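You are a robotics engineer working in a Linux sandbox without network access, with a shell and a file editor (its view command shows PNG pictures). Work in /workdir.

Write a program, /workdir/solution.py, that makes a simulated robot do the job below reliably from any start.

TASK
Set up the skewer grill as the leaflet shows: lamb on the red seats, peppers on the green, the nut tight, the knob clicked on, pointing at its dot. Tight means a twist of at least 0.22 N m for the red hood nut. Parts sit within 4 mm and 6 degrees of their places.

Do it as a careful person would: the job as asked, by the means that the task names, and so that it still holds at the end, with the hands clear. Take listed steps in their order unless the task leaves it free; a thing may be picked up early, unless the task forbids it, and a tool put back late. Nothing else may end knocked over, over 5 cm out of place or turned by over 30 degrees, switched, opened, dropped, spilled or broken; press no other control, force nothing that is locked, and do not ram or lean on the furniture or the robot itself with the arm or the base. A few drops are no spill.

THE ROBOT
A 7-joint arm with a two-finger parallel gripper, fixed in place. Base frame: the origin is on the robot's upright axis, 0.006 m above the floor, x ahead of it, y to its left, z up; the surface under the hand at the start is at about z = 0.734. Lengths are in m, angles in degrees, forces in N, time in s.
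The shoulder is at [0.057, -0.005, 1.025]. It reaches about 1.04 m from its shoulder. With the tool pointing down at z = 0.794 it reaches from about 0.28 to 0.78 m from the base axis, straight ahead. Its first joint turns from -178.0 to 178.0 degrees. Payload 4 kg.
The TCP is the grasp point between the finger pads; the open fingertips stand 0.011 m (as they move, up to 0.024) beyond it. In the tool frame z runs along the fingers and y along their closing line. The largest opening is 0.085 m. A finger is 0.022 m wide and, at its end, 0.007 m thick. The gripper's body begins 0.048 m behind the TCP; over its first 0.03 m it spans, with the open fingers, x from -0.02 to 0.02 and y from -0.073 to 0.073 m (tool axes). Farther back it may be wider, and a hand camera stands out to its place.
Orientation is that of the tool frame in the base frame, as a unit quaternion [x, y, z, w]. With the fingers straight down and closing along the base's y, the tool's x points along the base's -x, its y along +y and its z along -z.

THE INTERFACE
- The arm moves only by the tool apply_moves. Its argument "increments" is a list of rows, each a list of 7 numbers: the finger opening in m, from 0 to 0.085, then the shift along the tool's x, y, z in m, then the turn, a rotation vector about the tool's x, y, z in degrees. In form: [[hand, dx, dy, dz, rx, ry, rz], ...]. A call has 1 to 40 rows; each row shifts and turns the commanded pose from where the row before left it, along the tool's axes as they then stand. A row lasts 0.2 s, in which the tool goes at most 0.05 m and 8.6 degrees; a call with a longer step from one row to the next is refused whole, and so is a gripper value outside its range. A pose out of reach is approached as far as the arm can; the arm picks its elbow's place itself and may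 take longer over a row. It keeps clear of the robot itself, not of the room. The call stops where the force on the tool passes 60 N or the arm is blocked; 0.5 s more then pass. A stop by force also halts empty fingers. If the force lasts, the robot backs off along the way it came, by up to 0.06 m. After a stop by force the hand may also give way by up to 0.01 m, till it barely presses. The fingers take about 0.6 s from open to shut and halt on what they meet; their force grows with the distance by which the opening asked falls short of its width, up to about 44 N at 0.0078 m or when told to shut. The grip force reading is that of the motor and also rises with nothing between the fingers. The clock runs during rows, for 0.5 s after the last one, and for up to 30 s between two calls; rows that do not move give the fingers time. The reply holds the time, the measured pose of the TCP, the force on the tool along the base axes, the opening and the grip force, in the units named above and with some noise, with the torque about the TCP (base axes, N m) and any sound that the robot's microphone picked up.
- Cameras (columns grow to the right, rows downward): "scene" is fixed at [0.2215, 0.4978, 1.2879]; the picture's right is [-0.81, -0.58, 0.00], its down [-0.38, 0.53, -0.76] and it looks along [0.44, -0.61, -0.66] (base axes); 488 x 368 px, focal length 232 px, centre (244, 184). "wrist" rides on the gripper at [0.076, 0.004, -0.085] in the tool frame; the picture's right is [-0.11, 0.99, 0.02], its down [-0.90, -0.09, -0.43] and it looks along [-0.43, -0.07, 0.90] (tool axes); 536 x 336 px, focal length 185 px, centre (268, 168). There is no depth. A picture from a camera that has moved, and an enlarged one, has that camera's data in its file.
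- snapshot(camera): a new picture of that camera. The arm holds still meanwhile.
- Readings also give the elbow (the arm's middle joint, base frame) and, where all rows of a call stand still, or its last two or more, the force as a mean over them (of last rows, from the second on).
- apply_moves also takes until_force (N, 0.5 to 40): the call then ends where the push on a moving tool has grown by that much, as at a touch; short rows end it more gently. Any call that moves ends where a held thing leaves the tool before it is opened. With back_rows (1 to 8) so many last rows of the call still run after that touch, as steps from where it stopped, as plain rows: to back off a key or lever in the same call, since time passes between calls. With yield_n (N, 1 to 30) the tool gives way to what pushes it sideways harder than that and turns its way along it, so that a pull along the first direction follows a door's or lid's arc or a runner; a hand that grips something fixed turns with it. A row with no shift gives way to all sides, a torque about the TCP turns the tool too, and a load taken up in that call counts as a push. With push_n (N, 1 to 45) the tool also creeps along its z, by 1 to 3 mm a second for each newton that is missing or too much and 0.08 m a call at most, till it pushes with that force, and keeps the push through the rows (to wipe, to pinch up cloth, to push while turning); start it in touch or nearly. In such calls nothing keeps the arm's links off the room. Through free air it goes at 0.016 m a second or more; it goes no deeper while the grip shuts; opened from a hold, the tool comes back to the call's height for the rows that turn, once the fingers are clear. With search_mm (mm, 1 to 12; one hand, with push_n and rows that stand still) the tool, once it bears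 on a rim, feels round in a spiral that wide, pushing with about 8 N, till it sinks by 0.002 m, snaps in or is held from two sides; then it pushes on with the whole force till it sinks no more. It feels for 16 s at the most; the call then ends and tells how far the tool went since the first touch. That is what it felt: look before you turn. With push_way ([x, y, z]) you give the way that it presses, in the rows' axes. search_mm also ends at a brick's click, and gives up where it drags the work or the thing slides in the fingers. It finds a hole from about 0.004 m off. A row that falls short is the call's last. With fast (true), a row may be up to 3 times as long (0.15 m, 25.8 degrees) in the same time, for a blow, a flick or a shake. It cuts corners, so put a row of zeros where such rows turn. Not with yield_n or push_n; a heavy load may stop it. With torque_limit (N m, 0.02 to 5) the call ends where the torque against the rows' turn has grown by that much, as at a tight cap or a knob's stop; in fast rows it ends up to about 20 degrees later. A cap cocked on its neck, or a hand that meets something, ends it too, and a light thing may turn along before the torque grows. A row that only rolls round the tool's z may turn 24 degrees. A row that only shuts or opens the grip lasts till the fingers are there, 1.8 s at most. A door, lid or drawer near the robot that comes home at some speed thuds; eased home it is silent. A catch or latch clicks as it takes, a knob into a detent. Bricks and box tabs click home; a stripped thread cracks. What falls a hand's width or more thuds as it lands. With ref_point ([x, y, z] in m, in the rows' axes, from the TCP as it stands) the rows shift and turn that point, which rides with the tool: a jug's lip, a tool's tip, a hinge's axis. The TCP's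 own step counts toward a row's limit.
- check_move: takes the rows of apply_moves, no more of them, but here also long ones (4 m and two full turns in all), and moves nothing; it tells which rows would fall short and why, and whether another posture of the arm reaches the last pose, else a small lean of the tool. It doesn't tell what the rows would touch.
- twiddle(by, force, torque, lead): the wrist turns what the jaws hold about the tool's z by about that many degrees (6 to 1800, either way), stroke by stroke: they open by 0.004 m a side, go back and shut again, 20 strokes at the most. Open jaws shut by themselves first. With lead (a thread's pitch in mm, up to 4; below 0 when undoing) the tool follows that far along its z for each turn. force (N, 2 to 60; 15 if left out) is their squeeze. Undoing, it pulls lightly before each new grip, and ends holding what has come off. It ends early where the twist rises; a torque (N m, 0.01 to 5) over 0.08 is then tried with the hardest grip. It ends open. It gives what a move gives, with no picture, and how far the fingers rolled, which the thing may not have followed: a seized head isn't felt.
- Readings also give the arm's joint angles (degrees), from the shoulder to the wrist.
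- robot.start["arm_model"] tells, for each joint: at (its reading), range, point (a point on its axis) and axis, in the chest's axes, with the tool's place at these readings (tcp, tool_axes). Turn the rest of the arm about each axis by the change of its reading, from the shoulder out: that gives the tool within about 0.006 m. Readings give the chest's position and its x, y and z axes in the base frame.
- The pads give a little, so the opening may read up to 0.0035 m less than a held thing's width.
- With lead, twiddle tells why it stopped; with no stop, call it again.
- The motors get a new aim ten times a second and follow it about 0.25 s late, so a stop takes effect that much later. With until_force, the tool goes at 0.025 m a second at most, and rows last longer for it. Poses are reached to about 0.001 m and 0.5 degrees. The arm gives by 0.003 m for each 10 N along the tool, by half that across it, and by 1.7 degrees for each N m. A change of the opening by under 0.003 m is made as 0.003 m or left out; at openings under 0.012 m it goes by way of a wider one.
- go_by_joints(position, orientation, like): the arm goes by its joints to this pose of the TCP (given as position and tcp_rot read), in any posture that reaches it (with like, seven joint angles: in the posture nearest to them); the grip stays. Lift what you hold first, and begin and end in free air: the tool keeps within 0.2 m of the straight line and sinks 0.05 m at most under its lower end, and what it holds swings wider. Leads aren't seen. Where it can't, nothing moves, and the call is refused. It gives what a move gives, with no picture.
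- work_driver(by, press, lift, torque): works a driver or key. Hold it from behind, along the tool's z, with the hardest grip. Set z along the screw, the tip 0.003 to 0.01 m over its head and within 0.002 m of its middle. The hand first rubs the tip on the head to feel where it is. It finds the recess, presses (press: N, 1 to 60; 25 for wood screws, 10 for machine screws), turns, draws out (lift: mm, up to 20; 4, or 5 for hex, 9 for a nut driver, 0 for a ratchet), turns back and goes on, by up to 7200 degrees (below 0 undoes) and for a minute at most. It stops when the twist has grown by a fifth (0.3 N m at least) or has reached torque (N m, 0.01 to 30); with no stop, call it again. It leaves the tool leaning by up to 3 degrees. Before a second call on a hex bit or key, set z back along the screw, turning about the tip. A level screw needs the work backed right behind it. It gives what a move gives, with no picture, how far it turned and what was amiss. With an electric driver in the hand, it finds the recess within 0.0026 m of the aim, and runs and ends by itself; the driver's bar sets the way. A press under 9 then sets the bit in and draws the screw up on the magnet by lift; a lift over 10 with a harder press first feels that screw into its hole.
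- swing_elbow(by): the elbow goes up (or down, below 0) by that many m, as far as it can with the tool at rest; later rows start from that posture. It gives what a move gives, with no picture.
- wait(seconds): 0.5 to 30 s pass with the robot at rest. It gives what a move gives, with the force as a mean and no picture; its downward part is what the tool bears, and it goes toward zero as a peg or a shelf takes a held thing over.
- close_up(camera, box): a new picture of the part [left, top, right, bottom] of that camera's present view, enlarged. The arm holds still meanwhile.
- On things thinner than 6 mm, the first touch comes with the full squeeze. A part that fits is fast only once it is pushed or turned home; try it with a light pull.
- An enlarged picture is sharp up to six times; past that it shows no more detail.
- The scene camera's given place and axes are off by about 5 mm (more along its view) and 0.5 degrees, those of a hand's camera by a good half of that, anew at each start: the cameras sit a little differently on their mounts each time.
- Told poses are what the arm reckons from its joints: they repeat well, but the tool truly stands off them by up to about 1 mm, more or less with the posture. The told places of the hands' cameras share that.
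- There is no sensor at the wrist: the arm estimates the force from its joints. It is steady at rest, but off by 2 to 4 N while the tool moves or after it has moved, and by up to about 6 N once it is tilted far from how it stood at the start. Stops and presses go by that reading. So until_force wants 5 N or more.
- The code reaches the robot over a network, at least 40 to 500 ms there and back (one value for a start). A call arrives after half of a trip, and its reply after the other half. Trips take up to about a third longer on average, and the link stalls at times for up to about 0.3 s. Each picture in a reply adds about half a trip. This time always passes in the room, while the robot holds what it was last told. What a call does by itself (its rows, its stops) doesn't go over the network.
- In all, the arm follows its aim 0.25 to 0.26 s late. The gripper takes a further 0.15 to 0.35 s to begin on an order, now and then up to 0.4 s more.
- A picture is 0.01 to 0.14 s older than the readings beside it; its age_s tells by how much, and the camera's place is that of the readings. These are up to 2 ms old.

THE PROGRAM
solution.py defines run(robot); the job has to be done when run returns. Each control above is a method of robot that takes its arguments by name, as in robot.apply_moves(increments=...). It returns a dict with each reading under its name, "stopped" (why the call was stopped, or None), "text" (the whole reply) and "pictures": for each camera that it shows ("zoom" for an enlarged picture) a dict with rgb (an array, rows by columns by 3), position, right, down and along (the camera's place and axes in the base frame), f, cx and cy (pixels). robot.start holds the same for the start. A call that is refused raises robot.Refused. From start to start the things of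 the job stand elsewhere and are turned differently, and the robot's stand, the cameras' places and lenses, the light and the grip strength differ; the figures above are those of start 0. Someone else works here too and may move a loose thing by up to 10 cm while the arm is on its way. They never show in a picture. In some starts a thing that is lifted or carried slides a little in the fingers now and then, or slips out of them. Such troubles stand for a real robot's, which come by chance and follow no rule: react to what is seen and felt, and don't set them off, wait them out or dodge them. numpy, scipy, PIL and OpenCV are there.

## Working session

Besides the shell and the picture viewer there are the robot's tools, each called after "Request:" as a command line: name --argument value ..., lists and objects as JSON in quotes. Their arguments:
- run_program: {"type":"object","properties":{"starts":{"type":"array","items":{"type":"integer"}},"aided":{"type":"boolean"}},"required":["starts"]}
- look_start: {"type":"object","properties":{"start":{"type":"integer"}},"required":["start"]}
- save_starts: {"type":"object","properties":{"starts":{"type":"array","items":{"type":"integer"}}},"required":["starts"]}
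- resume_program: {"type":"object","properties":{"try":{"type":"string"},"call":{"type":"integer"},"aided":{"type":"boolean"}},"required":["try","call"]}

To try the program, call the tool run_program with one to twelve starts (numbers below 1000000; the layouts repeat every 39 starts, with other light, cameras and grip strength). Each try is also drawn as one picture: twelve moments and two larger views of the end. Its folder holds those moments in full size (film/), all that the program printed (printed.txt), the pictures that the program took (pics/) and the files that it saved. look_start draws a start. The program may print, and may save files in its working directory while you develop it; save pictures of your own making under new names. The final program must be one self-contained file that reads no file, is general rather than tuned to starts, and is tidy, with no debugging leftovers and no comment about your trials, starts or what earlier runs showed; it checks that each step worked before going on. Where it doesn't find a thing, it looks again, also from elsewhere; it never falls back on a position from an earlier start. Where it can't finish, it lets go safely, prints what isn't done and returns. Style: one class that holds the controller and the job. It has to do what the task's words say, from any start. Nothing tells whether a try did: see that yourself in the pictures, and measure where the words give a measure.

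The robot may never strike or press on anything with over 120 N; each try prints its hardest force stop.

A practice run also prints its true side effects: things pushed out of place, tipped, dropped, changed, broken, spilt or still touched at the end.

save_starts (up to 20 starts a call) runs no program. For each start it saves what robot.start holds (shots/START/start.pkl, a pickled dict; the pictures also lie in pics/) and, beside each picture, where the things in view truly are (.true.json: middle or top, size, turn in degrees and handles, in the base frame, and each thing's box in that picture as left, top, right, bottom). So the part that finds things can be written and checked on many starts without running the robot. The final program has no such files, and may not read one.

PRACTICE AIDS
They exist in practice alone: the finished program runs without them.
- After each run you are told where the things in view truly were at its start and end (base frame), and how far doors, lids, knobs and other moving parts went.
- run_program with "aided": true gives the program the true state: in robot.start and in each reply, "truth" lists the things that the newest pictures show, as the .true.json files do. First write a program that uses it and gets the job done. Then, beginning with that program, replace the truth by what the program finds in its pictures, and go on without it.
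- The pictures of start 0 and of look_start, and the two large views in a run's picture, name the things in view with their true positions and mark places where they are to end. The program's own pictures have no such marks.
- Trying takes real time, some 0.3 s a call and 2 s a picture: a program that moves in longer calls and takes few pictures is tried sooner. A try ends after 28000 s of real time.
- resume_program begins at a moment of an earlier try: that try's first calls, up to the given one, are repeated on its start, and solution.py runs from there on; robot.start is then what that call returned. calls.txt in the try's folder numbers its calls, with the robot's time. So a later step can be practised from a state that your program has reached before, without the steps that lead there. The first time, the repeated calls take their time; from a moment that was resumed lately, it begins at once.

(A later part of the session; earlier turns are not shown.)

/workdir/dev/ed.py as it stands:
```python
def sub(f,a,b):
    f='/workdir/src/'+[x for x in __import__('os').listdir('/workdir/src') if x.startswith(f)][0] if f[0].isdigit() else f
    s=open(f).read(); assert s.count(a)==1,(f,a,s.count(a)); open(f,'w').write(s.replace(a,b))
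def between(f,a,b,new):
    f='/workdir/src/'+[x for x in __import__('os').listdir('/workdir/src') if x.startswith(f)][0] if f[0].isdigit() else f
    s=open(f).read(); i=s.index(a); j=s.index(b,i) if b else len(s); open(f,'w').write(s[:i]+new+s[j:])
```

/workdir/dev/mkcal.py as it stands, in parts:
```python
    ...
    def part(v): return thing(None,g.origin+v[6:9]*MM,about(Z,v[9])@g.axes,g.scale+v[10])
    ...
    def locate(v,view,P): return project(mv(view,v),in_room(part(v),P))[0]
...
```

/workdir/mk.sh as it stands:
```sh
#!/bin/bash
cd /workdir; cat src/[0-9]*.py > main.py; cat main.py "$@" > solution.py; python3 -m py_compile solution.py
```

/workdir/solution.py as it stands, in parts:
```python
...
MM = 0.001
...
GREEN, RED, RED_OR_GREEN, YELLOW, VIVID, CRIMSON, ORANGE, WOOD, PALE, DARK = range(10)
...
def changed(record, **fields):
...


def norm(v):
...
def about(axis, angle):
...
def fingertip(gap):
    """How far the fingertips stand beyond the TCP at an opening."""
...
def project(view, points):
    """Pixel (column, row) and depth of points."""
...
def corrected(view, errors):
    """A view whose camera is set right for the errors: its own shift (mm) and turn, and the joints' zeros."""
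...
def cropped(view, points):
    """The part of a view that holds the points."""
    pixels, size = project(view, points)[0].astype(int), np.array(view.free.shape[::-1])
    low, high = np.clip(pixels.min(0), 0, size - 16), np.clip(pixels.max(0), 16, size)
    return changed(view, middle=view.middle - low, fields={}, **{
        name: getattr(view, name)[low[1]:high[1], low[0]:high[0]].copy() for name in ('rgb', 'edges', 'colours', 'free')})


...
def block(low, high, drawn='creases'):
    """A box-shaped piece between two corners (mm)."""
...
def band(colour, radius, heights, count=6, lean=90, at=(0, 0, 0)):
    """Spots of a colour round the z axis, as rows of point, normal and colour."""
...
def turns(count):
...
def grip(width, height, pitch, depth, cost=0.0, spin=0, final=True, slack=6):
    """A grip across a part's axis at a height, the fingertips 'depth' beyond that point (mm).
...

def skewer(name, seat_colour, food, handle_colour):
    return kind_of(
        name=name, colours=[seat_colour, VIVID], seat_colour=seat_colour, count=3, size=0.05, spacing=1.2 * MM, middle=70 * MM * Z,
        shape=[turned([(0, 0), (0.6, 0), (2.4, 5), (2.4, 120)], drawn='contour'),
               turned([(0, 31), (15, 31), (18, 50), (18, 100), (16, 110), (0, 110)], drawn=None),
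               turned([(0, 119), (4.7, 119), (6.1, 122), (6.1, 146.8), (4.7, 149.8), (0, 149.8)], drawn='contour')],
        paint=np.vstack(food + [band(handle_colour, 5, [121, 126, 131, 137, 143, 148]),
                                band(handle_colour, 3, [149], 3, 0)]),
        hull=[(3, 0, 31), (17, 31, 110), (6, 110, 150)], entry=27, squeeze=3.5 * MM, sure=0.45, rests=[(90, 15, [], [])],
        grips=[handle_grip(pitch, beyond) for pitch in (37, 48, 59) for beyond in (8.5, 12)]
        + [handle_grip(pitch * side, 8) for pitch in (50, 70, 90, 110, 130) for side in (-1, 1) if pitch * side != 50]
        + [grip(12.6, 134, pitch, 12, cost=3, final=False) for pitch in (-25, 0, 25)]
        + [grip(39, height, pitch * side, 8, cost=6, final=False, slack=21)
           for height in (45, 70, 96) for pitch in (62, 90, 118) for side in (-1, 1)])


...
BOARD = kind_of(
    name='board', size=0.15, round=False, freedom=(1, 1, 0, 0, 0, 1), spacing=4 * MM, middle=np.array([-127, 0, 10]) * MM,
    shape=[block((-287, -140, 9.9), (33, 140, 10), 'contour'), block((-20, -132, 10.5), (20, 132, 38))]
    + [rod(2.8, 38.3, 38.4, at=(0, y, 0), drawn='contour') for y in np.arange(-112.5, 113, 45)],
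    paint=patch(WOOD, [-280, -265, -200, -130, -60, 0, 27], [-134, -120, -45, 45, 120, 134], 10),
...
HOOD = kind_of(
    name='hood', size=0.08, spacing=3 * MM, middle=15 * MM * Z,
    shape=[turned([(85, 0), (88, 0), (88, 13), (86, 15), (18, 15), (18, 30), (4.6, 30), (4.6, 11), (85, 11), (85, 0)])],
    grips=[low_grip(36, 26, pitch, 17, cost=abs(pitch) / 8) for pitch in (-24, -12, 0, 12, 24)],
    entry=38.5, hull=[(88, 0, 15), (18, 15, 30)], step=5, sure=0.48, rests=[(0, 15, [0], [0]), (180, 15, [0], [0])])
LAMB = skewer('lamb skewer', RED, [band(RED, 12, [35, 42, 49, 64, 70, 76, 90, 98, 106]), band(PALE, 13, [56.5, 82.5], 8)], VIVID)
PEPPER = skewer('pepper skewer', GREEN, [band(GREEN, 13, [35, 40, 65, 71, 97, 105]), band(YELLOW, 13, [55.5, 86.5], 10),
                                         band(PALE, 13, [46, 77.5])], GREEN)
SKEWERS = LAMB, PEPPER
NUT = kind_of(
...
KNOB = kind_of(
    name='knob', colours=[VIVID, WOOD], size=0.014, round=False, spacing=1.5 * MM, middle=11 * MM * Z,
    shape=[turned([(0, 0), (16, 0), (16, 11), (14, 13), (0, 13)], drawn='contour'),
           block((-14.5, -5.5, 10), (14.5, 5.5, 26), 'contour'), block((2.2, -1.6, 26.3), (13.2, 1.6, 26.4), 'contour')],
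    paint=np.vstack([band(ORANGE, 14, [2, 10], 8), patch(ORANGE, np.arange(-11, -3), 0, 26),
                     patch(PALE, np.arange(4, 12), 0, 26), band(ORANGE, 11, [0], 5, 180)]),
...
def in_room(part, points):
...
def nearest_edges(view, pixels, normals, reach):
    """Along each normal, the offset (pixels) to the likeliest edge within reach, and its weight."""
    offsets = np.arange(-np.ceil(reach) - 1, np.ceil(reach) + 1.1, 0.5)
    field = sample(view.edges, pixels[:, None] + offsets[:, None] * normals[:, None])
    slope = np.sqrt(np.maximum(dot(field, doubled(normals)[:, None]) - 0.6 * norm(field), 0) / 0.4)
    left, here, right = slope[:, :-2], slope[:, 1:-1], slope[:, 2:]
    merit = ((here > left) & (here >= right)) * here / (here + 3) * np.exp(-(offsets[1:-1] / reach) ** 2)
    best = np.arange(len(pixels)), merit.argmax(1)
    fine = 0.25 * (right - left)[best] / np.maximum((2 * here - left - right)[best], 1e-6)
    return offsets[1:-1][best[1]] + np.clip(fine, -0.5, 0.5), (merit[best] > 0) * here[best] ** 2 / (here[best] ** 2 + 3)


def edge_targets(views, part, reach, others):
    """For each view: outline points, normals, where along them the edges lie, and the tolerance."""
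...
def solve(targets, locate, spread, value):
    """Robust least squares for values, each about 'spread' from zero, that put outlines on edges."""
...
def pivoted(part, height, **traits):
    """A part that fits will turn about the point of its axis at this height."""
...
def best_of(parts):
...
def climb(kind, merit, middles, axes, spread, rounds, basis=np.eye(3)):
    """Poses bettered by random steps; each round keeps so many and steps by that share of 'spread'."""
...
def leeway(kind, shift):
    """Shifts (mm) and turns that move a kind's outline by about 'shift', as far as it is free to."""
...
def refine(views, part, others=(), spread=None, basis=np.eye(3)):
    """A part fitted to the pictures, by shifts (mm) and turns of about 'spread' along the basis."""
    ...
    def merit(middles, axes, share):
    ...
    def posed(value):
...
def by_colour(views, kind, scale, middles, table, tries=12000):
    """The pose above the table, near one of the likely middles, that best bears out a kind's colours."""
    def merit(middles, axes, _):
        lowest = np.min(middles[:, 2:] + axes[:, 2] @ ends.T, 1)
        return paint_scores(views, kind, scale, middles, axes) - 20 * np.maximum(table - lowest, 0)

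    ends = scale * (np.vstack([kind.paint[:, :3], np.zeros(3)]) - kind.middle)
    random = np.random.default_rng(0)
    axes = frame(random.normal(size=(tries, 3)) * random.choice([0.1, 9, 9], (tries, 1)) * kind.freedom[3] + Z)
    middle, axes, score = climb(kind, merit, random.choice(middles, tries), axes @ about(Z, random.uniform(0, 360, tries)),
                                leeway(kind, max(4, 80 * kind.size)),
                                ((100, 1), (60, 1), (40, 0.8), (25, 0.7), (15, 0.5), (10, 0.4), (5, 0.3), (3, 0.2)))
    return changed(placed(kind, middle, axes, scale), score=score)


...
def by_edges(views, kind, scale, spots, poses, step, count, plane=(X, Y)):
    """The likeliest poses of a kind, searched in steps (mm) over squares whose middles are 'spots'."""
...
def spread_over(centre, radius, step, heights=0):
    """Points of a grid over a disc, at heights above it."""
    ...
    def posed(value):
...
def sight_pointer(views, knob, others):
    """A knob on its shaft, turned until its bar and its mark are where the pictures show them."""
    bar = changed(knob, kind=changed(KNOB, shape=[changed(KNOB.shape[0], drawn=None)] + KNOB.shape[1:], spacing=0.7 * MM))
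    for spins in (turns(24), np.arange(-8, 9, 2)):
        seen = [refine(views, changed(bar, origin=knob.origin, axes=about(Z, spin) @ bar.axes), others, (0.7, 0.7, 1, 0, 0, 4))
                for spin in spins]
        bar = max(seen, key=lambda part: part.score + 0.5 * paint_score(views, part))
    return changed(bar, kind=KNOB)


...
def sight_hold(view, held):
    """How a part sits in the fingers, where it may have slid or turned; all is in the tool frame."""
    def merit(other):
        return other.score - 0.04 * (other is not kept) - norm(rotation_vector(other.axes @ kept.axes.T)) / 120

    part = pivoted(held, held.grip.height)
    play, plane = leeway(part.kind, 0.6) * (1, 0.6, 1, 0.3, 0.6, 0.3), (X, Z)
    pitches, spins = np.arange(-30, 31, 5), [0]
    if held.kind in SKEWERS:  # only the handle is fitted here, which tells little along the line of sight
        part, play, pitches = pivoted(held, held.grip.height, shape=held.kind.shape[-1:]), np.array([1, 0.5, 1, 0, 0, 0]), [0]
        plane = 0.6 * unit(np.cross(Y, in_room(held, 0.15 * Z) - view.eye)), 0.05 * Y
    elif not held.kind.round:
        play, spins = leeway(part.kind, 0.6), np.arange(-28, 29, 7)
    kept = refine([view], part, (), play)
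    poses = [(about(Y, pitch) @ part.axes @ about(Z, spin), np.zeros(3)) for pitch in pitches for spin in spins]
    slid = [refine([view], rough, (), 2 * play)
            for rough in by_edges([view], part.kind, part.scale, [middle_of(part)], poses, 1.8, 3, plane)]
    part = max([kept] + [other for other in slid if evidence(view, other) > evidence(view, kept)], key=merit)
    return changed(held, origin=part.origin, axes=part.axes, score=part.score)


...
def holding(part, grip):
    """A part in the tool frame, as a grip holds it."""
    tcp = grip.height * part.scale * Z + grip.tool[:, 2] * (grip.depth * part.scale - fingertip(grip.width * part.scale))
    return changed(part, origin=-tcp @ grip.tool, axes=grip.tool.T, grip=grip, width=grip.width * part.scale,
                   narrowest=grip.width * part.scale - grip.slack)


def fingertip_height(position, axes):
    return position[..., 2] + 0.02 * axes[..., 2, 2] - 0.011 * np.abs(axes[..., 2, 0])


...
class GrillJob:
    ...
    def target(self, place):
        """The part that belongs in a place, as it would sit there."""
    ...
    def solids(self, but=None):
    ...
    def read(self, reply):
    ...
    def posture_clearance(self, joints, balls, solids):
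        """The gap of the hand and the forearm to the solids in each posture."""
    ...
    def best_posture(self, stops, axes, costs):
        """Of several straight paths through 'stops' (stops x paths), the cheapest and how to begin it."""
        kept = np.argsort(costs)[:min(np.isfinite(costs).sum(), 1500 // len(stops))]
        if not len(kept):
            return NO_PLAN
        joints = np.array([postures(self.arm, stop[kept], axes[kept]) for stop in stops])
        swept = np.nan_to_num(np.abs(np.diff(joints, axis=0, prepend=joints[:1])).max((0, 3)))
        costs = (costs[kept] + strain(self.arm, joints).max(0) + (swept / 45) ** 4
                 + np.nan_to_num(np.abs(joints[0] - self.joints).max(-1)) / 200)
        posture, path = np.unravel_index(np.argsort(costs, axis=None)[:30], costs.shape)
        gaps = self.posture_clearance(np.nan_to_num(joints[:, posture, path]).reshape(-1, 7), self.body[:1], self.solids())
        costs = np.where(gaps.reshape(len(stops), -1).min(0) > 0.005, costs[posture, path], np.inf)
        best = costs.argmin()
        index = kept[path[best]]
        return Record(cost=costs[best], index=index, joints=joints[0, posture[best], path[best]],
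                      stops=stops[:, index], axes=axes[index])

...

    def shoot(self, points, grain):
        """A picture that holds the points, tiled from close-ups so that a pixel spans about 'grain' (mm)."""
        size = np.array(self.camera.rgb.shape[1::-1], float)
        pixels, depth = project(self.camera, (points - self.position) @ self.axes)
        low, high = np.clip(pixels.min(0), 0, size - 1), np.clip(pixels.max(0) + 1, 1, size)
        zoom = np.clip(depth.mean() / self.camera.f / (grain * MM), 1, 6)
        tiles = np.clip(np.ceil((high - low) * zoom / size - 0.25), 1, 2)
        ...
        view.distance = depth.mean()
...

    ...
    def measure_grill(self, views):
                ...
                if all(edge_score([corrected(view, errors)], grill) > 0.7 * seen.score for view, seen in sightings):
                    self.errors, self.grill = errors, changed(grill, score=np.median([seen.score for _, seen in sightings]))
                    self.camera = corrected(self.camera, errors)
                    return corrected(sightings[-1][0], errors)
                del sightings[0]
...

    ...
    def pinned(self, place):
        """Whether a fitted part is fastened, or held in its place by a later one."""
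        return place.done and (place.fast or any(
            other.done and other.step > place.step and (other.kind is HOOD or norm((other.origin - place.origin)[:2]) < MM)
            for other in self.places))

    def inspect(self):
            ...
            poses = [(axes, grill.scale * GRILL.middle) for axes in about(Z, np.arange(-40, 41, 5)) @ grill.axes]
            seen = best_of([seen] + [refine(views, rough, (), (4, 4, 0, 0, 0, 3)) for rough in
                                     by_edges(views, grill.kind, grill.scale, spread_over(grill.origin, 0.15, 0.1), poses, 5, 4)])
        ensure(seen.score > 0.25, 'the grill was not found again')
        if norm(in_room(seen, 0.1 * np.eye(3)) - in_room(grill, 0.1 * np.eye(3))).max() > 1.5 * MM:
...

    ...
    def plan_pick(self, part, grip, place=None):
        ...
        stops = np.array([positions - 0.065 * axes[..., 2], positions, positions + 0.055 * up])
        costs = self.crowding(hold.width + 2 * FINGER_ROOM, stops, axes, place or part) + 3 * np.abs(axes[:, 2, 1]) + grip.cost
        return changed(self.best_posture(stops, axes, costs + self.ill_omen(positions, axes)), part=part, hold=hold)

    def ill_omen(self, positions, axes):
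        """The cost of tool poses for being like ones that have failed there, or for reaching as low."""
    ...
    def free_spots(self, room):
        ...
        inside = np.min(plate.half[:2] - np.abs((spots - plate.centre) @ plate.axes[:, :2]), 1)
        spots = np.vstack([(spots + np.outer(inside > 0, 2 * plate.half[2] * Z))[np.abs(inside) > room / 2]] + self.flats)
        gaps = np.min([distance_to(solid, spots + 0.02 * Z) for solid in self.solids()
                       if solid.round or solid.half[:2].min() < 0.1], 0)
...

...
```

```bash
cd /workdir && cp solution.py /tmp/sol_before_wrap.py && cat > /tmp/wrap.py <<'EOF'
exec(open('dev/ed.py').read())
sub('20',"""    return changed(view, middle=view.middle - low, fields={}, **{
        name: getattr(view, name)[low[1]:high[1], low[0]:high[0]].copy() for name in ('rgb', 'edges', 'colours', 'free')})
""","""    images = {name: getattr(view, name)[low[1]:high[1], low[0]:high[0]].copy()
              for name in ('rgb', 'edges', 'colours', 'free')}
    return changed(view, middle=view.middle - low, fields={}, **images)
""")
sub('35',"colours=[seat_colour, VIVID], seat_colour=seat_colour, ","colours=[food_colour, VIVID], ")
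sub('35',"def skewer(name, seat_colour, food, handle_colour):","def skewer(name, food_colour, handle_colour, food):")
sub('35',"""entry=27, squeeze=3.5 * MM, sure=0.45, rests=[(90, 15, [], [])],
""","""entry=27, squeeze=3.5 * MM, sure=0.45,
        rests=[(90, 15, [], [])],
""")
sub('35',"""spacing=4 * MM, middle=np.array([-127, 0, 10]) * MM,
""","""spacing=4 * MM,
    middle=np.array([-127, 0, 10]) * MM,
""")
between('35',"LAMB = skewer(","SKEWERS = ","""LAMB = skewer('lamb skewer', RED, VIVID,
              [band(RED, 12, [35, 42, 49, 64, 70, 76, 90, 98, 106]), band(PALE, 13, [56.5, 82.5], 8)])
PEPPER = skewer('pepper skewer', GREEN, GREEN,
                [band(GREEN, 13, [35, 40, 65, 71, 97, 105]), band(YELLOW, 13, [55.5, 86.5], 10),
                 band(PALE, 13, [46, 77.5])])
""")
sub('35',"""(14.5, 5.5, 26), 'contour'), block((2.2""","""(14.5, 5.5, 26), 'contour'),
           block((2.2""")
sub('40',"""    return offsets[1:-1][best[1]] + np.clip(fine, -0.5, 0.5), (merit[best] > 0) * here[best] ** 2 / (here[best] ** 2 + 3)
""","""    weights = (merit[best] > 0) * here[best] ** 2 / (here[best] ** 2 + 3)
    return offsets[1:-1][best[1]] + np.clip(fine, -0.5, 0.5), weights
""")
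sub('45',"""    middle, axes, score = climb(kind, merit, random.choice(middles, tries), axes @ about(Z, random.uniform(0, 360, tries)),
                                leeway(kind, max(4, 80 * kind.size)),
""","""    middles, axes = random.choice(middles, tries), axes @ about(Z, random.uniform(0, 360, tries))
    middle, axes, score = climb(kind, merit, middles, axes, leeway(kind, max(4, 80 * kind.size)),
""")
between('45',"    bar = changed(knob, kind=changed(KNOB, shape=","        bar = max(seen","""    shape = [changed(KNOB.shape[0], drawn=None)] + KNOB.shape[1:]
    bar, play = changed(knob, kind=changed(KNOB, shape=shape, spacing=0.7 * MM)), (0.7, 0.7, 1, 0, 0, 4)
    for spins in (turns(24), np.arange(-8, 9, 2)):
        seen = [refine(views, changed(bar, origin=knob.origin, axes=about(Z, spin) @ bar.axes), others, play)
                for spin in spins]
""")
sub('45',"""        part, play, pitches = pivoted(held, held.grip.height, shape=held.kind.shape[-1:]), np.array([1, 0.5, 1, 0, 0, 0]), [0]
""","""        part = pivoted(held, held.grip.height, shape=held.kind.shape[-1:])
        play, pitches = np.array([1, 0.5, 1, 0, 0, 0]), [0]
""")
between('50',"    tcp = grip.height * part.scale * Z","\n\ndef fingertip_height","""    width = grip.width * part.scale
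    tcp = grip.height * part.scale * Z + grip.tool[:, 2] * (grip.depth * part.scale - fingertip(width))
    return changed(part, origin=-tcp @ grip.tool, axes=grip.tool.T, grip=grip, width=width,
                   narrowest=width - grip.slack)
""")
sub('50',"""        gaps = self.posture_clearance(np.nan_to_num(joints[:, posture, path]).reshape(-1, 7), self.body[:1], self.solids())
""","""        cheap = np.nan_to_num(joints[:, posture, path]).reshape(-1, 7)
        gaps = self.posture_clearance(cheap, self.body[:1], self.solids())
""")
sub('60',"""                    self.errors, self.grill = errors, changed(grill, score=np.median([seen.score for _, seen in sightings]))
                    self.camera = corrected(self.camera, errors)
""","""                    self.errors, self.camera = errors, corrected(self.camera, errors)
                    self.grill = changed(grill, score=np.median([seen.score for _, seen in sightings]))
""")
sub('60',"""        return place.done and (place.fast or any(
            other.done and other.step > place.step and (other.kind is HOOD or norm((other.origin - place.origin)[:2]) < MM)
            for other in self.places))
""","""        later = [other for other in self.places if other.done and other.step > place.step]
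        return place.done and (place.fast or any(other.kind is HOOD or norm((other.origin - place.origin)[:2]) < MM
                                                 for other in later))
""")
sub('60',"""            seen = best_of([seen] + [refine(views, rough, (), (4, 4, 0, 0, 0, 3)) for rough in
                                     by_edges(views, grill.kind, grill.scale, spread_over(grill.origin, 0.15, 0.1), poses, 5, 4)])
""","""            moved = by_edges(views, grill.kind, grill.scale, spread_over(grill.origin, 0.15, 0.1), poses, 5, 4)
            seen = best_of([seen] + [refine(views, rough, (), (4, 4, 0, 0, 0, 3)) for rough in moved])
""")
sub('65',"""stops, axes, place or part) + 3 * np.abs(axes[:, 2, 1]) + grip.cost
        return changed(self.best_posture(stops, axes, costs + self.ill_omen(positions, axes)), part=part, hold=hold)
""","""stops, axes, place or part)
        costs += 3 * np.abs(axes[:, 2, 1]) + grip.cost + self.ill_omen(positions, axes)
        return changed(self.best_posture(stops, axes, costs), part=part, hold=hold)
""")
sub('65',"""        spots = np.vstack([(spots + np.outer(inside > 0, 2 * plate.half[2] * Z))[np.abs(inside) > room / 2]] + self.flats)
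""","""        spots[inside > 0] += 2 * plate.half[2] * Z
        spots = np.vstack([spots[np.abs(inside) > room / 2]] + self.flats)
""")
EOF
python /tmp/wrap.py; python final.py; diff /tmp/sol_before_wrap.py solution.py | grep -c '^[<>]'; grep -n "grill.score" solution.py
```

```text
2125 lines; over 120: 2
73
```

```bash
cd /workdir && awk 'length>120{print FNR":"$0}' solution.py; grep -n "grill.score" src/*.py | cut -c1-200; grep -n -B2 -A3 "pictures = \[\[" src/50_arm.py; grep -n -B12 -A4 "lambda trial, view, points: project(corrected" src/45_search.py
```

```text
1058:                      lambda trial, view, points: project(corrected(view, trial[:13]), in_room(posed(trial), points))[0],
1428:        pictures = [[self.robot.close_up(camera='wrist', box=[*map(float, at), *map(float, np.minimum(at + step, size))])
260-        step = size / max(zoom, tiles.max())
261-        corner = np.clip((low + high - tiles * step) / 2, 0, np.maximum(size - tiles * step, 0))
262:        pictures = [[self.robot.close_up(camera='wrist', box=[*map(float, at), *map(float, np.minimum(at + step, size))])
263-                     ['pictures']['zoom'] for at in (corner + step * (column, row) for column in range(int(tiles[0])))]
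264-                    for row in range(int(tiles[1]))]
265-        view = corrected(view_of(pictures[0][0], joint_lines(self.arm, self.joints)), self.errors)
286-
287-
288-def calibrate(sightings, grill):
289-    """The errors of camera and joints, and the grill, from pairs of a view and the grill as fitted to it alone."""
290-    def posed(value):
291-        return thing(GRILL, grill.origin + value[13:16] * MM, about(Z, value[16]) @ grill.axes, grill.scale + value[17])
292-
293-    targets = [edge_targets([view], seen, MM, ())[0] for view, seen in sightings]
294-    spread = np.array([3] * 3 + [0.3] * 3 + [0.1] * 7 + [30] * 3 + [10, 0.1]) / 3
295-    value = np.zeros(18)
296-    for slack in (100, 10, 3, 1, 1):
297-        value = solve([changed(target, span=target.span * slack) for target in targets],
298:                      lambda trial, view, points: project(corrected(view, trial[:13]), in_room(posed(trial), points))[0],
299-                      spread * slack, value)
300-    return value[:13], posed(value)
301-
302-
```

```bash
cd /workdir && cat > /tmp/wrap2.py <<'EOF'
exec(open('dev/ed.py').read())
sub('45',"""    targets = [edge_targets([view], seen, MM, ())[0] for view, seen in sightings]
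""","""    def locate(value, view, points):
        return project(corrected(view, value[:13]), in_room(posed(value), points))[0]

    targets = [edge_targets([view], seen, MM, ())[0] for view, seen in sightings]
""")
sub('45',"""        value = solve([changed(target, span=target.span * slack) for target in targets],
                      lambda trial, view, points: project(corrected(view, trial[:13]), in_room(posed(trial), points))[0],
                      spread * slack, value)
""","""        value = solve([changed(target, span=target.span * slack) for target in targets], locate, spread * slack, value)
""")
sub('50',"""        pictures = [[self.robot.close_up(camera='wrist', box=[*map(float, at), *map(float, np.minimum(at + step, size))])
                     ['pictures']['zoom'] for at in (corner + step * (column, row) for column in range(int(tiles[0])))]
                    for row in range(int(tiles[1]))]
""","""        pictures = [[self.close_up(corner + step * (column, row), step, size) for column in range(int(tiles[0]))]
                    for row in range(int(tiles[1]))]
""")
sub('50',"""    def shoot(self, points, grain):
""","""    def close_up(self, corner, extent, size):
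        bounds = np.append(corner, np.minimum(corner + extent, size))
        return self.robot.close_up(camera='wrist', box=bounds.tolist())['pictures']['zoom']

    def shoot(self, points, grain):
""")
sub('60',"""                    self.errors, self.camera = errors, corrected(self.camera, errors)
                    self.grill = changed(grill, score=np.median([seen.score for _, seen in sightings]))
""","""                    self.errors, self.grill, self.camera = errors, grill, corrected(self.camera, errors)
""")
EOF
python /tmp/wrap2.py; python final.py; grep -n "\.score" solution.py | cut -c1-150 | wc -l; grep -n "\.score" solution.py | sed -n 1,60p | cut -c1-140; python -c "import solution"; diff /tmp/sol_before_wrap.py solution.py | grep '^>' | cut -c1-130 | head -70
```

```text
2128 lines; over 120: 0
26
778:    return max(parts, key=lambda part: part.score)
951:    return [found[i] for i in distinct(np.array([part.score for part in found]),
977:    for part in sorted(parts, key=lambda part: -part.score * (7 + part.axes[2, 2] * (part.kind not in SKEWERS))):
978:        if part.score > least and len(kept) < count and all(clash(part, other) < 12 * MM for other in known + kept):
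1009:        found.append(changed(part, score=part.score * ramp(paint_score(views, part), 0.25, 0.5)))
1034:                found.append(changed(part, score=part.score * ramp(tint, 0, 0.78)))
1138:        bar = max(seen, key=lambda part: part.score + 0.5 * paint_score(views, part))
1144:    return part.score * trace(view, part)[3].sum()
1150:        return other.score - 0.04 * (other is not kept) - norm(rotation_vector(other.axes @ kept.axes.T)) / 120
1166:    return changed(held, origin=part.origin, axes=part.axes, score=part.score)
1471:        if seen.score < 0.45:
1473:        return seen if seen.score > 0.45 and trace(view, seen)[3].mean() > 0.35 else None
1483:            if seen.score < 0.45:
1490:            if self.fixed[0].score + self.table.score > 0.65:
1510:                if all(edge_score([corrected(view, errors)], grill) > 0.7 * seen.score for view, seen in sightings):
1553:            if seen.score > max(0.9 * part.kind.sure, 0.8 * part.score) and self.missing(part.kind) > 0:
1599:        for part in [part for part in self.loose if part.score < 0.9 * part.kind.sure]:
1617:        return seen.score > 0.35 and off < 3.5 * MM and tilt < lean
1630:        if seen.score < 0.35:
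1634:        ensure(seen.score > 0.25, 'the grill was not found again')
1783:                or edge_score([view], part, others) > 0.2 or refine([view], part, others).score > 0.42)
1791:        if score < max(0.3, refine([view], seen, others).score - 0.25):
1871:        if self.held.score < 0.55:
1876:        if self.held.score < 0.25:
1905:        if seen.score < 0.25 or norm(seen.origin - grill.origin) > 4 * MM:
1999:        ensure(knob.score > 0.3, 'the knob is not on its shaft')
>     images = {name: getattr(view, name)[low[1]:high[1], low[0]:high[0]].copy()
>               for name in ('rgb', 'edges', 'colours', 'free')}
>     return changed(view, middle=view.middle - low, fields={}, **images)
> def skewer(name, food_colour, handle_colour, food):
>         name=name, colours=[food_colour, VIVID], count=3, size=0.05, spacing=1.2 * MM, middle=70 * MM * Z,
>         hull=[(3, 0, 31), (17, 31, 110), (6, 110, 150)], entry=27, squeeze=3.5 * MM, sure=0.45,
>         rests=[(90, 15, [], [])],
>     name='board', size=0.15, round=False, freedom=(1, 1, 0, 0, 0, 1), spacing=4 * MM,
>     middle=np.array([-127, 0, 10]) * MM,
> LAMB = skewer('lamb skewer', RED, VIVID,
>               [band(RED, 12, [35, 42, 49, 64, 70, 76, 90, 98, 106]), band(PALE, 13, [56.5, 82.5], 8)])
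> PEPPER = skewer('pepper skewer', GREEN, GREEN,
>                 [band(GREEN, 13, [35, 40, 65, 71, 97, 105]), band(YELLOW, 13, [55.5, 86.5], 10),
>                  band(PALE, 13, [46, 77.5])])
>            block((-14.5, -5.5, 10), (14.5, 5.5, 26), 'contour'),
>            block((2.2, -1.6, 26.3), (13.2, 1.6, 26.4), 'contour')],
>     weights = (merit[best] > 0) * here[best] ** 2 / (here[best] ** 2 + 3)
>     return offsets[1:-1][best[1]] + np.clip(fine, -0.5, 0.5), weights
>     middles, axes = random.choice(middles, tries), axes @ about(Z, random.uniform(0, 360, tries))
>     middle, axes, score = climb(kind, merit, middles, axes, leeway(kind, max(4, 80 * kind.size)),
>     def locate(value, view, points):
>         return project(corrected(view, value[:13]), in_room(posed(value), points))[0]
> 
>         value = solve([changed(target, span=target.span * slack) for target in targets], locate, spread * slack, value)
>     shape = [changed(KNOB.shape[0], drawn=None)] + KNOB.shape[1:]
>     bar, play = changed(knob, kind=changed(KNOB, shape=shape, spacing=0.7 * MM)), (0.7, 0.7, 1, 0, 0, 4)
>         seen = [refine(views, changed(bar, origin=knob.origin, axes=about(Z, spin) @ bar.axes), others, play)
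>         part = pivoted(held, held.grip.height, shape=held.kind.shape[-1:])
>         play, pitches = np.array([1, 0.5, 1, 0, 0, 0]), [0]
>     width = grip.width * part.scale
>     tcp = grip.height * part.scale * Z + grip.tool[:, 2] * (grip.depth * part.scale - fingertip(width))
>     return changed(part, origin=-tcp @ grip.tool, axes=grip.tool.T, grip=grip, width=width,
>                    narrowest=width - grip.slack)
>         cheap = np.nan_to_num(joints[:, posture, path]).reshape(-1, 7)
>         gaps = self.posture_clearance(cheap, self.body[:1], self.solids())
>     def close_up(self, corner, extent, size):
>         bounds = np.append(corner, np.minimum(corner + extent, size))
>         return self.robot.close_up(camera='wrist', box=bounds.tolist())['pictures']['zoom']
> 
>         pictures = [[self.close_up(corner + step * (column, row), step, size) for column in range(int(tiles[0]))]
>                     self.errors, self.grill, self.camera = errors, grill, corrected(self.camera, errors)
>         later = [other for other in self.places if other.done and other.step > place.step]
>         return place.done and (place.fast or any(other.kind is HOOD or norm((other.origin - place.origin)[:2]) < MM
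>                                                  for other in later))
>             moved = by_edges(views, grill.kind, grill.scale, spread_over(grill.origin, 0.15, 0.1), poses, 5, 4)
>             seen = best_of([seen] + [refine(views, rough, (), (4, 4, 0, 0, 0, 3)) for rough in moved])
>         costs = self.crowding(hold.width + 2 * FINGER_ROOM, stops, axes, place or part)
>         costs += 3 * np.abs(axes[:, 2, 1]) + grip.cost + self.ill_omen(positions, axes)
>         return changed(self.best_posture(stops, axes, costs), part=part, hold=hold)
>         spots[inside > 0] += 2 * plate.half[2] * Z
>         spots = np.vstack([spots[np.abs(inside) > room / 2]] + self.flats)
```

Request:
run_program --starts '[79,80,90,95,98,102]'

```text
start 79: the program ran to its end; ended at 1500 s after 831 calls; force stops 0; side effects: none; picture: runs/035_start79/film.png
truly, at the start (base frame, m): skewer grill middle [0.572, 0.248, 0.852], turned -90.0 degrees; drip cup middle [0.405, 0.53, 0.767], turned 100.0 degrees; drip cup middle [0.357, 0.498, 0.767], turned 58.0 degrees; drip cup middle [0.366, 0.383, 0.767], turned -30.0 degrees; drip cup middle [0.455, 0.631, 0.756], turned -145.0 degrees; drip cup middle [0.461, 0.495, 0.767], turned 4.0 degrees; drip cup middle [0.505, 0.419, 0.767], turned 32.0 degrees; lamb skewer middle [0.606, 0.106, 0.824], turned -84.0 degrees; pepper skewer middle [0.631, -0.026, 0.824], turned -88.0 degrees; pepper skewer middle [0.702, -0.096, 0.757], turned 150.0 degrees; lamb skewer middle [0.63, 0.018, 0.824], turned -88.0 degrees; pepper skewer middle [0.627, -0.164, 0.757], turned 74.0 degrees; heater guard middle [0.656, 0.534, 0.804], turned -27.0 degrees; grill hood middle [0.426, -0.057, 0.765], turned 16.0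 degrees; red hood nut middle [0.626, 0.421, 0.762], turned 148.0 degrees; orange timer knob middle [0.563, 0.453, 0.764], turned -50.0 degrees
truly, at the end (base frame, m): skewer grill middle [0.573, 0.248, 0.852], turned -89.0 degrees; drip cup middle [0.545, 0.217, 0.795], turned 105.0 degrees; drip cup middle [0.545, 0.28, 0.795], turned 152.0 degrees; drip cup middle [0.653, 0.218, 0.795], turned 150.0 degrees; drip cup middle [0.599, 0.187, 0.795], turned 129.0 degrees; lamb skewer middle [0.603, 0.188, 0.857], turned -75.0 degrees; pepper skewer middle [0.649, 0.216, 0.857], turned 67.0 degrees; lamb skewer middle [0.541, 0.281, 0.857], turned 36.0 degrees; pepper skewer middle [0.545, 0.223, 0.857], turned -79.0 degrees; heater guard middle [0.599, 0.248, 0.843], turned -65.0 degrees; grill hood middle [0.599, 0.248, 0.939], turned 112.0 degrees; red hood nut middle [0.598, 0.248, 0.964], turned 60.0 degrees; orange timer knob middle [0.474, 0.247, 0.783], turned -91.0 degrees
The grill is set up.

start 80: the program ran to its end; ended at 1606 s after 1015 calls; force stops 0; side effects: none; picture: runs/035_start80/film.png
truly, at the start (base frame, m): skewer grill middle [0.51, 0.054, 0.857], turned -106.0 degrees; drip cup middle [0.443, 0.442, 0.774], turned -111.0 degrees; drip cup middle [0.39, 0.332, 0.763], turned 115.0 degrees; drip cup middle [0.432, 0.254, 0.774], turned -145.0 degrees; drip cup middle [0.544, 0.409, 0.774], turned -113.0 degrees; drip cup middle [0.507, 0.304, 0.774], turned 58.0 degrees; drip cup middle [0.518, 0.213, 0.774], turned -40.0 degrees; lamb skewer middle [0.563, -0.097, 0.829], turned -87.0 degrees; pepper skewer middle [0.569, -0.226, 0.829], turned -87.0 degrees; lamb skewer middle [0.512, -0.168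, 0.773], turned -12.0 degrees; pepper skewer middle [0.511, -0.259, 0.774], turned -22.0 degrees; lamb skewer middle [0.567, -0.183, 0.829], turned -87.0 degrees; pepper skewer middle [0.533, -0.359, 0.769], turned 105.0 degrees; heater guard middle [0.698, 0.365, 0.821], turned -32.0 degrees; grill hood middle [0.357, -0.204, 0.772], turned -66.0 degrees; red hood nut middle [0.622, 0.277, 0.77], turned 103.0 degrees
truly, at the end (base frame, m): skewer grill middle [0.511, 0.054, 0.857], turned -106.0 degrees; drip cup middle [0.493, 0.091, 0.801], turned -5.0 degrees; drip cup middle [0.517, -0.01, 0.801], turned -62.0 degrees; drip cup middle [0.576, 0.004, 0.801], turned -176.0 degrees; drip cup middle [0.475, 0.033, 0.801], turned -116.0 degrees; lamb skewer middle [0.519, -0.006, 0.862], turned -75.0 degrees; pepper skewer middle [0.572, 0.003, 0.862], turned 107.0 degrees; lamb skewer middle [0.493, 0.095, 0.862], turned -39.0 degrees; pepper skewer middle [0.47, 0.031, 0.862], turned 64.0 degrees; heater guard middle [0.534, 0.048, 0.848], turned -85.0 degrees; grill hood middle [0.534, 0.047, 0.941], turned -60.0 degrees; red hood nut middle [0.534, 0.047, 0.966], turned 19.0 degrees; orange timer knob middle [0.419, 0.081, 0.79], turned -106.0 degrees
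Mishap: the pepper skewer slipped out of the fingers.
Mishap: the nut is not where it was.
The grill is set up.

start 90: the program ran to its end; ended at 3355 s after 1971 calls; force stops 0; side effects: none; picture: runs/035_start90/film.png
truly, at the start (base frame, m): skewer grill middle [0.428, 0.075, 0.856], turned -69.0 degrees; drip cup middle [0.402, 0.238, 0.772], turned -104.0 degrees; drip cup middle [0.334, 0.325, 0.772], turned 87.0 degrees; drip cup middle [0.325, 0.249, 0.772], turned 170.0 degrees; drip cup middle [0.474, 0.402, 0.772], turned 24.0 degrees; drip cup middle [0.456, 0.311, 0.772], turned 26.0 degrees; drip cup middle [0.462, 0.23, 0.772], turned 77.0 degrees; lamb skewer middle [0.569, -0.083, 0.828], turned -78.0 degrees; pepper skewer middle [0.567, -0.215, 0.828], turned -65.0 degrees; lamb skewer middle [0.644, -0.12, 0.761], turned -27.0 degrees; pepper skewer middle [0.648, -0.252, 0.762], turned 3.0 degrees; lamb skewer middle [0.57, -0.17, 0.828], turned -89.0 degrees; pepper skewer middle [0.699, -0.275, 0.762], turned 141.0 degrees; heater guard middle [0.657, 0.387, 0.809], turned 136.0 degrees; grill hood middle [0.409, -0.149, 0.77], turned -167.0 degrees; red hood nut middle [0.573, 0.3, 0.767], turned 144.0 degrees
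truly, at the end (base frame, m): skewer grill middle [0.429, 0.075, 0.856], turned -69.0 degrees; drip cup middle [0.43, 0.141, 0.799], turned -78.0 degrees; drip cup middle [0.392, 0.094, 0.799], turned 158.0 degrees; drip cup middle [0.413, 0.036, 0.799], turned 58.0 degrees; drip cup middle [0.491, 0.131, 0.799], turned 49.0 degrees; lamb skewer middle [0.493, 0.134, 0.861], turned 127.0 degrees; lamb skewer middle [0.39, 0.097, 0.861], turned -8.0 degrees; pepper skewer middle [0.43, 0.145, 0.861], turned -94.0 degrees; pepper skewer middle [0.418, 0.034, 0.861], turned -168.0 degrees; heater guard middle [0.452, 0.084, 0.847], turned 94.0 degrees; grill hood middle [0.453, 0.084, 0.942], turned -103.0 degrees; red hood nut middle [0.452, 0.084, 0.967], turned 94.0 degrees; orange timer knob middle [0.475, 0.403, 0.772], turned 105.0 degrees
Mishap: the skewer's point is out of sight.
Mishap: the pepper skewer is not where it was.
Mishap: the hood is not where it was.
Mishap: the hood slipped out of the fingers.
Mishap: the hood was not gripped.
Mishap: the knob slipped out of the fingers.
Mishap: no knob can be gripped.
Mishap: no knob can be gripped.
Mishap: no knob can be gripped.
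Not done: knob

start 95: the program ran to its end; ended at 1556 s after 824 calls; force stops 0; side effects: none; picture: runs/035_start95/film.png
truly, at the start (base frame, m): skewer grill middle [0.378, 0.204, 0.86], turned -65.0 degrees; drip cup middle [0.274, 0.54, 0.769], turned 107.0 degrees; drip cup middle [0.283, 0.457, 0.769], turned 163.0 degrees; drip cup middle [0.253, 0.365, 0.764], turned -83.0 degrees; drip cup middle [0.358, 0.553, 0.769], turned -170.0 degrees; drip cup middle [0.345, 0.487, 0.769], turned 15.0 degrees; drip cup middle [0.407, 0.398, 0.769], turned -29.0 degrees; lamb skewer middle [0.598, -0.048, 0.83], turned -111.0 degrees; pepper skewer middle [0.585, -0.096, 0.83], turned -93.0 degrees; lamb skewer middle [0.643, 0.034, 0.759], turned 16.0 degrees; pepper skewer middle [0.569, 0.087, 0.83], turned -44.0 degrees; lamb skewer middle [0.589, 0.0, 0.83], turned -79.0 degrees; pepper skewer middle [0.671, -0.187, 0.759], turned 120.0 degrees; heater guard middle [0.551, 0.608, 0.81], turned 164.0 degrees; grill hood middle [0.364, -0.11, 0.768], turned -81.0 degrees; red hood nut middle [0.545, 0.453, 0.765], turned -178.0 degrees
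truly, at the end (base frame, m): skewer grill middle [0.378, 0.204, 0.86], turned -65.0 degrees; drip cup middle [0.338, 0.222, 0.8], turned -132.0 degrees; drip cup middle [0.43, 0.158, 0.8], turned 107.0 degrees; drip cup middle [0.365, 0.163, 0.8], turned -165.0 degrees; drip cup middle [0.468, 0.21, 0.8], turned -143.0 degrees; drip cup middle [0.375, 0.274, 0.8], turned 77.0 degrees; lamb skewer middle [0.428, 0.153, 0.865], turned 98.0 degrees; pepper skewer middle [0.374, 0.277, 0.865], turned 129.0 degrees; lamb skewer middle [0.334, 0.225, 0.865], turned 19.0 degrees; pepper skewer middle [0.47, 0.207, 0.865], turned -5.0 degrees; pepper skewer middle [0.368, 0.16, 0.865], turned 2.0 degrees; heater guard middle [0.401, 0.217, 0.851], turned 178.0 degrees; grill hood middle [0.402, 0.217, 0.951], turned -62.0 degrees; red hood nut middle [0.402, 0.216, 0.978], turned 113.0 degrees; orange timer knob middle [0.284, 0.16, 0.788], turned -64.0 degrees
The grill is set up.

start 98: the program ran to its end; ended at 1508 s after 969 calls; force stops 0; side effects: none; picture: runs/035_start98/film.png
truly, at the start (base frame, m): skewer grill middle [0.44, 0.148, 0.855], turned 124.0 degrees; drip cup middle [0.325, 0.494, 0.771], turned 78.0 degrees; drip cup middle [0.403, 0.423, 0.771], turned 149.0 degrees; drip cup middle [0.419, 0.33, 0.771], turned -172.0 degrees; drip cup middle [0.397, 0.51, 0.771], turned 62.0 degrees; drip cup middle [0.481, 0.432, 0.771], turned -167.0 degrees; drip cup middle [0.484, 0.327, 0.771], turned -126.0 degrees; lamb skewer middle [0.625, -0.011, 0.771], turned 11.0 degrees; pepper skewer middle [0.756, -0.127, 0.763], turned 47.0 degrees; lamb skewer middle [0.742, -0.012, 0.762], turned 15.0 degrees; pepper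 skewer middle [0.665, -0.126, 0.795], turned -54.0 degrees; lamb skewer middle [0.677, -0.075, 0.827], turned -79.0 degrees; pepper skewer middle [0.642, -0.258, 0.767], turned 46.0 degrees; heater guard middle [0.524, 0.522, 0.818], turned 143.0 degrees; grill hood middle [0.43, -0.158, 0.77], turned -89.0 degrees; red hood nut middle [0.617, 0.364, 0.767], turned 103.0 degrees
truly, at the end (base frame, m): skewer grill middle [0.44, 0.148, 0.855], turned 124.0 degrees; drip cup middle [0.393, 0.08, 0.799], turned -26.0 degrees; drip cup middle [0.446, 0.189, 0.799], turned -176.0 degrees; drip cup middle [0.386, 0.183, 0.799], turned 176.0 degrees; drip cup middle [0.359, 0.13, 0.799], turned 11.0 degrees; lamb skewer middle [0.385, 0.188, 0.86], turned -18.0 degrees; pepper skewer middle [0.356, 0.132, 0.86], turned -96.0 degrees; lamb skewer middle [0.392, 0.075, 0.859], turned 104.0 degrees; pepper skewer middle [0.449, 0.187, 0.86], turned -86.0 degrees; heater guard middle [0.419, 0.134, 0.846], turned 65.0 degrees; grill hood middle [0.419, 0.133, 0.939], turned -6.0 degrees; red hood nut middle [0.42, 0.134, 0.964], turned -128.0 degrees; orange timer knob middle [0.52, 0.202, 0.788], turned 124.0 degrees
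Mishap: the pepper skewer is not where it was.
Mishap: the hood is not where it was.
The grill is set up.

start 102: the program ran to its end; ended at 1425 s after 958 calls; force stops 0; side effects: none; picture: runs/035_start102/film.png
truly, at the start (base frame, m): skewer grill middle [0.529, 0.044, 0.848], turned -81.0 degrees; drip cup middle [0.436, 0.37, 0.757], turned -57.0 degrees; drip cup middle [0.438, 0.291, 0.757], turned -152.0 degrees; drip cup middle [0.479, 0.22, 0.757], turned 9.0 degrees; drip cup middle [0.573, 0.374, 0.757], turned -147.0 degrees; drip cup middle [0.542, 0.319, 0.757], turned 29.0 degrees; drip cup middle [0.565, 0.232, 0.757], turned 173.0 degrees; lamb skewer middle [0.709, -0.069, 0.748], turned 50.0 degrees; pepper skewer middle [0.73, -0.189, 0.75], turned -148.0 degrees; lamb skewer middle [0.649, -0.142, 0.818], turned -78.0 degrees; pepper skewer middle [0.637, -0.303, 0.758], turned -178.0 degrees; lamb skewer middle [0.658, -0.187, 0.818], turned -78.0 degrees; pepper skewer middle [0.769, -0.257, 0.753], turned -4.0 degrees; heater guard middle [0.771, 0.365, 0.798], turned 57.0 degrees; grill hood middle [0.436, -0.198, 0.756], turned 150.0 degrees; red hood nut middle [0.612, 0.267, 0.752], turned 51.0 degrees
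truly, at the end (base frame, m): skewer grill middle [0.529, 0.044, 0.848], turned -81.0 degrees; drip cup middle [0.567, -0.016, 0.788], turned -54.0 degrees; drip cup middle [0.505, 0.008, 0.788], turned 92.0 degrees; drip cup middle [0.495, 0.073, 0.788], turned 21.0 degrees; drip cup middle [0.617, 0.026, 0.788], turned 136.0 degrees; lamb skewer middle [0.492, 0.07, 0.853], turned 50.0 degrees; pepper skewer middle [0.504, 0.005, 0.853], turned -16.0 degrees; lamb skewer middle [0.564, -0.019, 0.853], turned 98.0 degrees; pepper skewer middle [0.618, 0.022, 0.853], turned 120.0 degrees; heater guard middle [0.557, 0.049, 0.839], turned 4.0 degrees; grill hood middle [0.557, 0.049, 0.94], turned 156.0 degrees; red hood nut middle [0.556, 0.049, 0.966], turned -9.0 degrees; orange timer knob middle [0.427, 0.028, 0.776], turned -79.0 degrees
Mishap: the pepper skewer is not where it was.
Mishap: the knob cannot be fitted as it is held.
The grill is set up.
```

View /workdir/runs/035_start90/film.png

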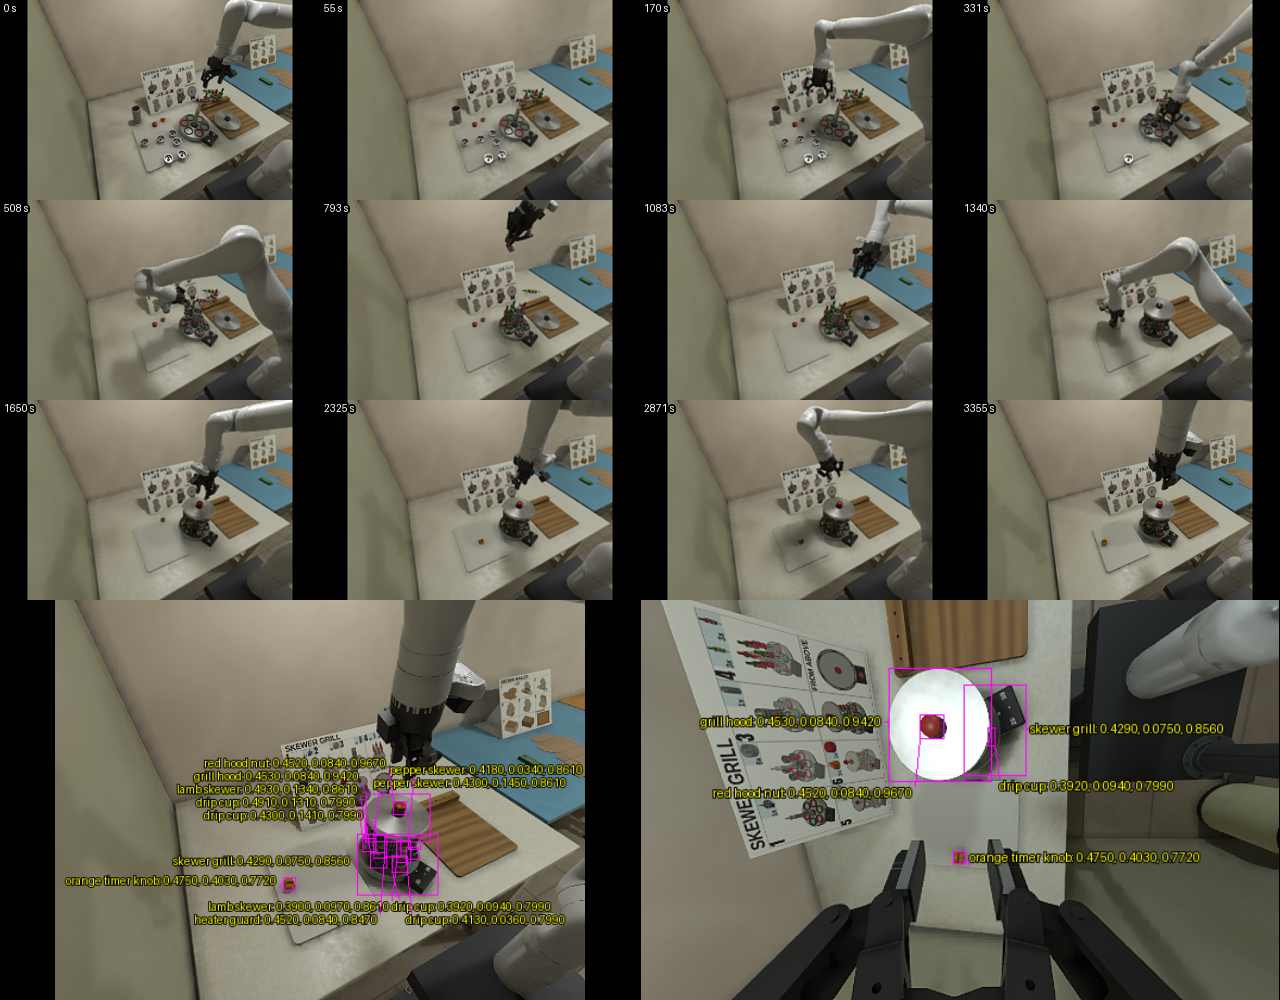

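```bash
cd /workdir; ls runs/035_start90 runs/035_start90/film; ls runs/035_start90/pics | wc -l; cat runs/035_start90/printed.txt; head -5 runs/035_start90/calls.txt | cut -c1-250; cat dv.sh; cat dev/go.py
```

```text
runs/035_start90:
calls.txt
film
film.png
pics
printed.txt
solution.py

runs/035_start90/film:
00_0s.png
01_55s.png
02_170s.png
03_331s.png
04_508s.png
05_793s.png
06_1083s.png
07_1340s.png
08_1650s.png
09_2325s.png
10_2871s.png
11_3355s.png
1966
Mishap: the skewer's point is out of sight.
Mishap: the pepper skewer is not where it was.
Mishap: the hood is not where it was.
Mishap: the hood slipped out of the fingers.
Mishap: the hood was not gripped.
Mishap: the knob slipped out of the fingers.
Mishap: no knob can be gripped.
Mishap: no knob can be gripped.
Mishap: no knob can be gripped.
Not done: knob
1 7.8 s go_by_joints
2 8.9 s wait
3 9.0 s close_up
4 9.2 s close_up
5 9.4 s close_up
#!/bin/bash
# ./dv.sh tail.py [state]
cd /workdir; if [ -n "$2" ]; then echo "STATE='/workdir/$2'" > dev/_s.py; else echo "STATE=None" > dev/_s.py; fi; ./mk.sh dev/trace.py dev/_s.py $1

def run(robot):
    j,L=start_job(robot,STATE)
    try: j.run()
    except BaseException: traceback.print_exc(file=L)
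    j.save(); j.note('END',[p.kind.name for p in j.open_places()],'cpu %.0f'%time.process_time(),'mem',__import__('resource').getrusage(0).ru_maxrss//1024)
    try:
        if j.places and not j.open_places():
            j.sight_knob(j.places[-1])
            for az in (-90,0,90): j.look(corners(in_room(j.grill,.11*Z),.19),.45,az,62,.38)
    except BaseException: traceback.print_exc(file=L)
    L.close()
```

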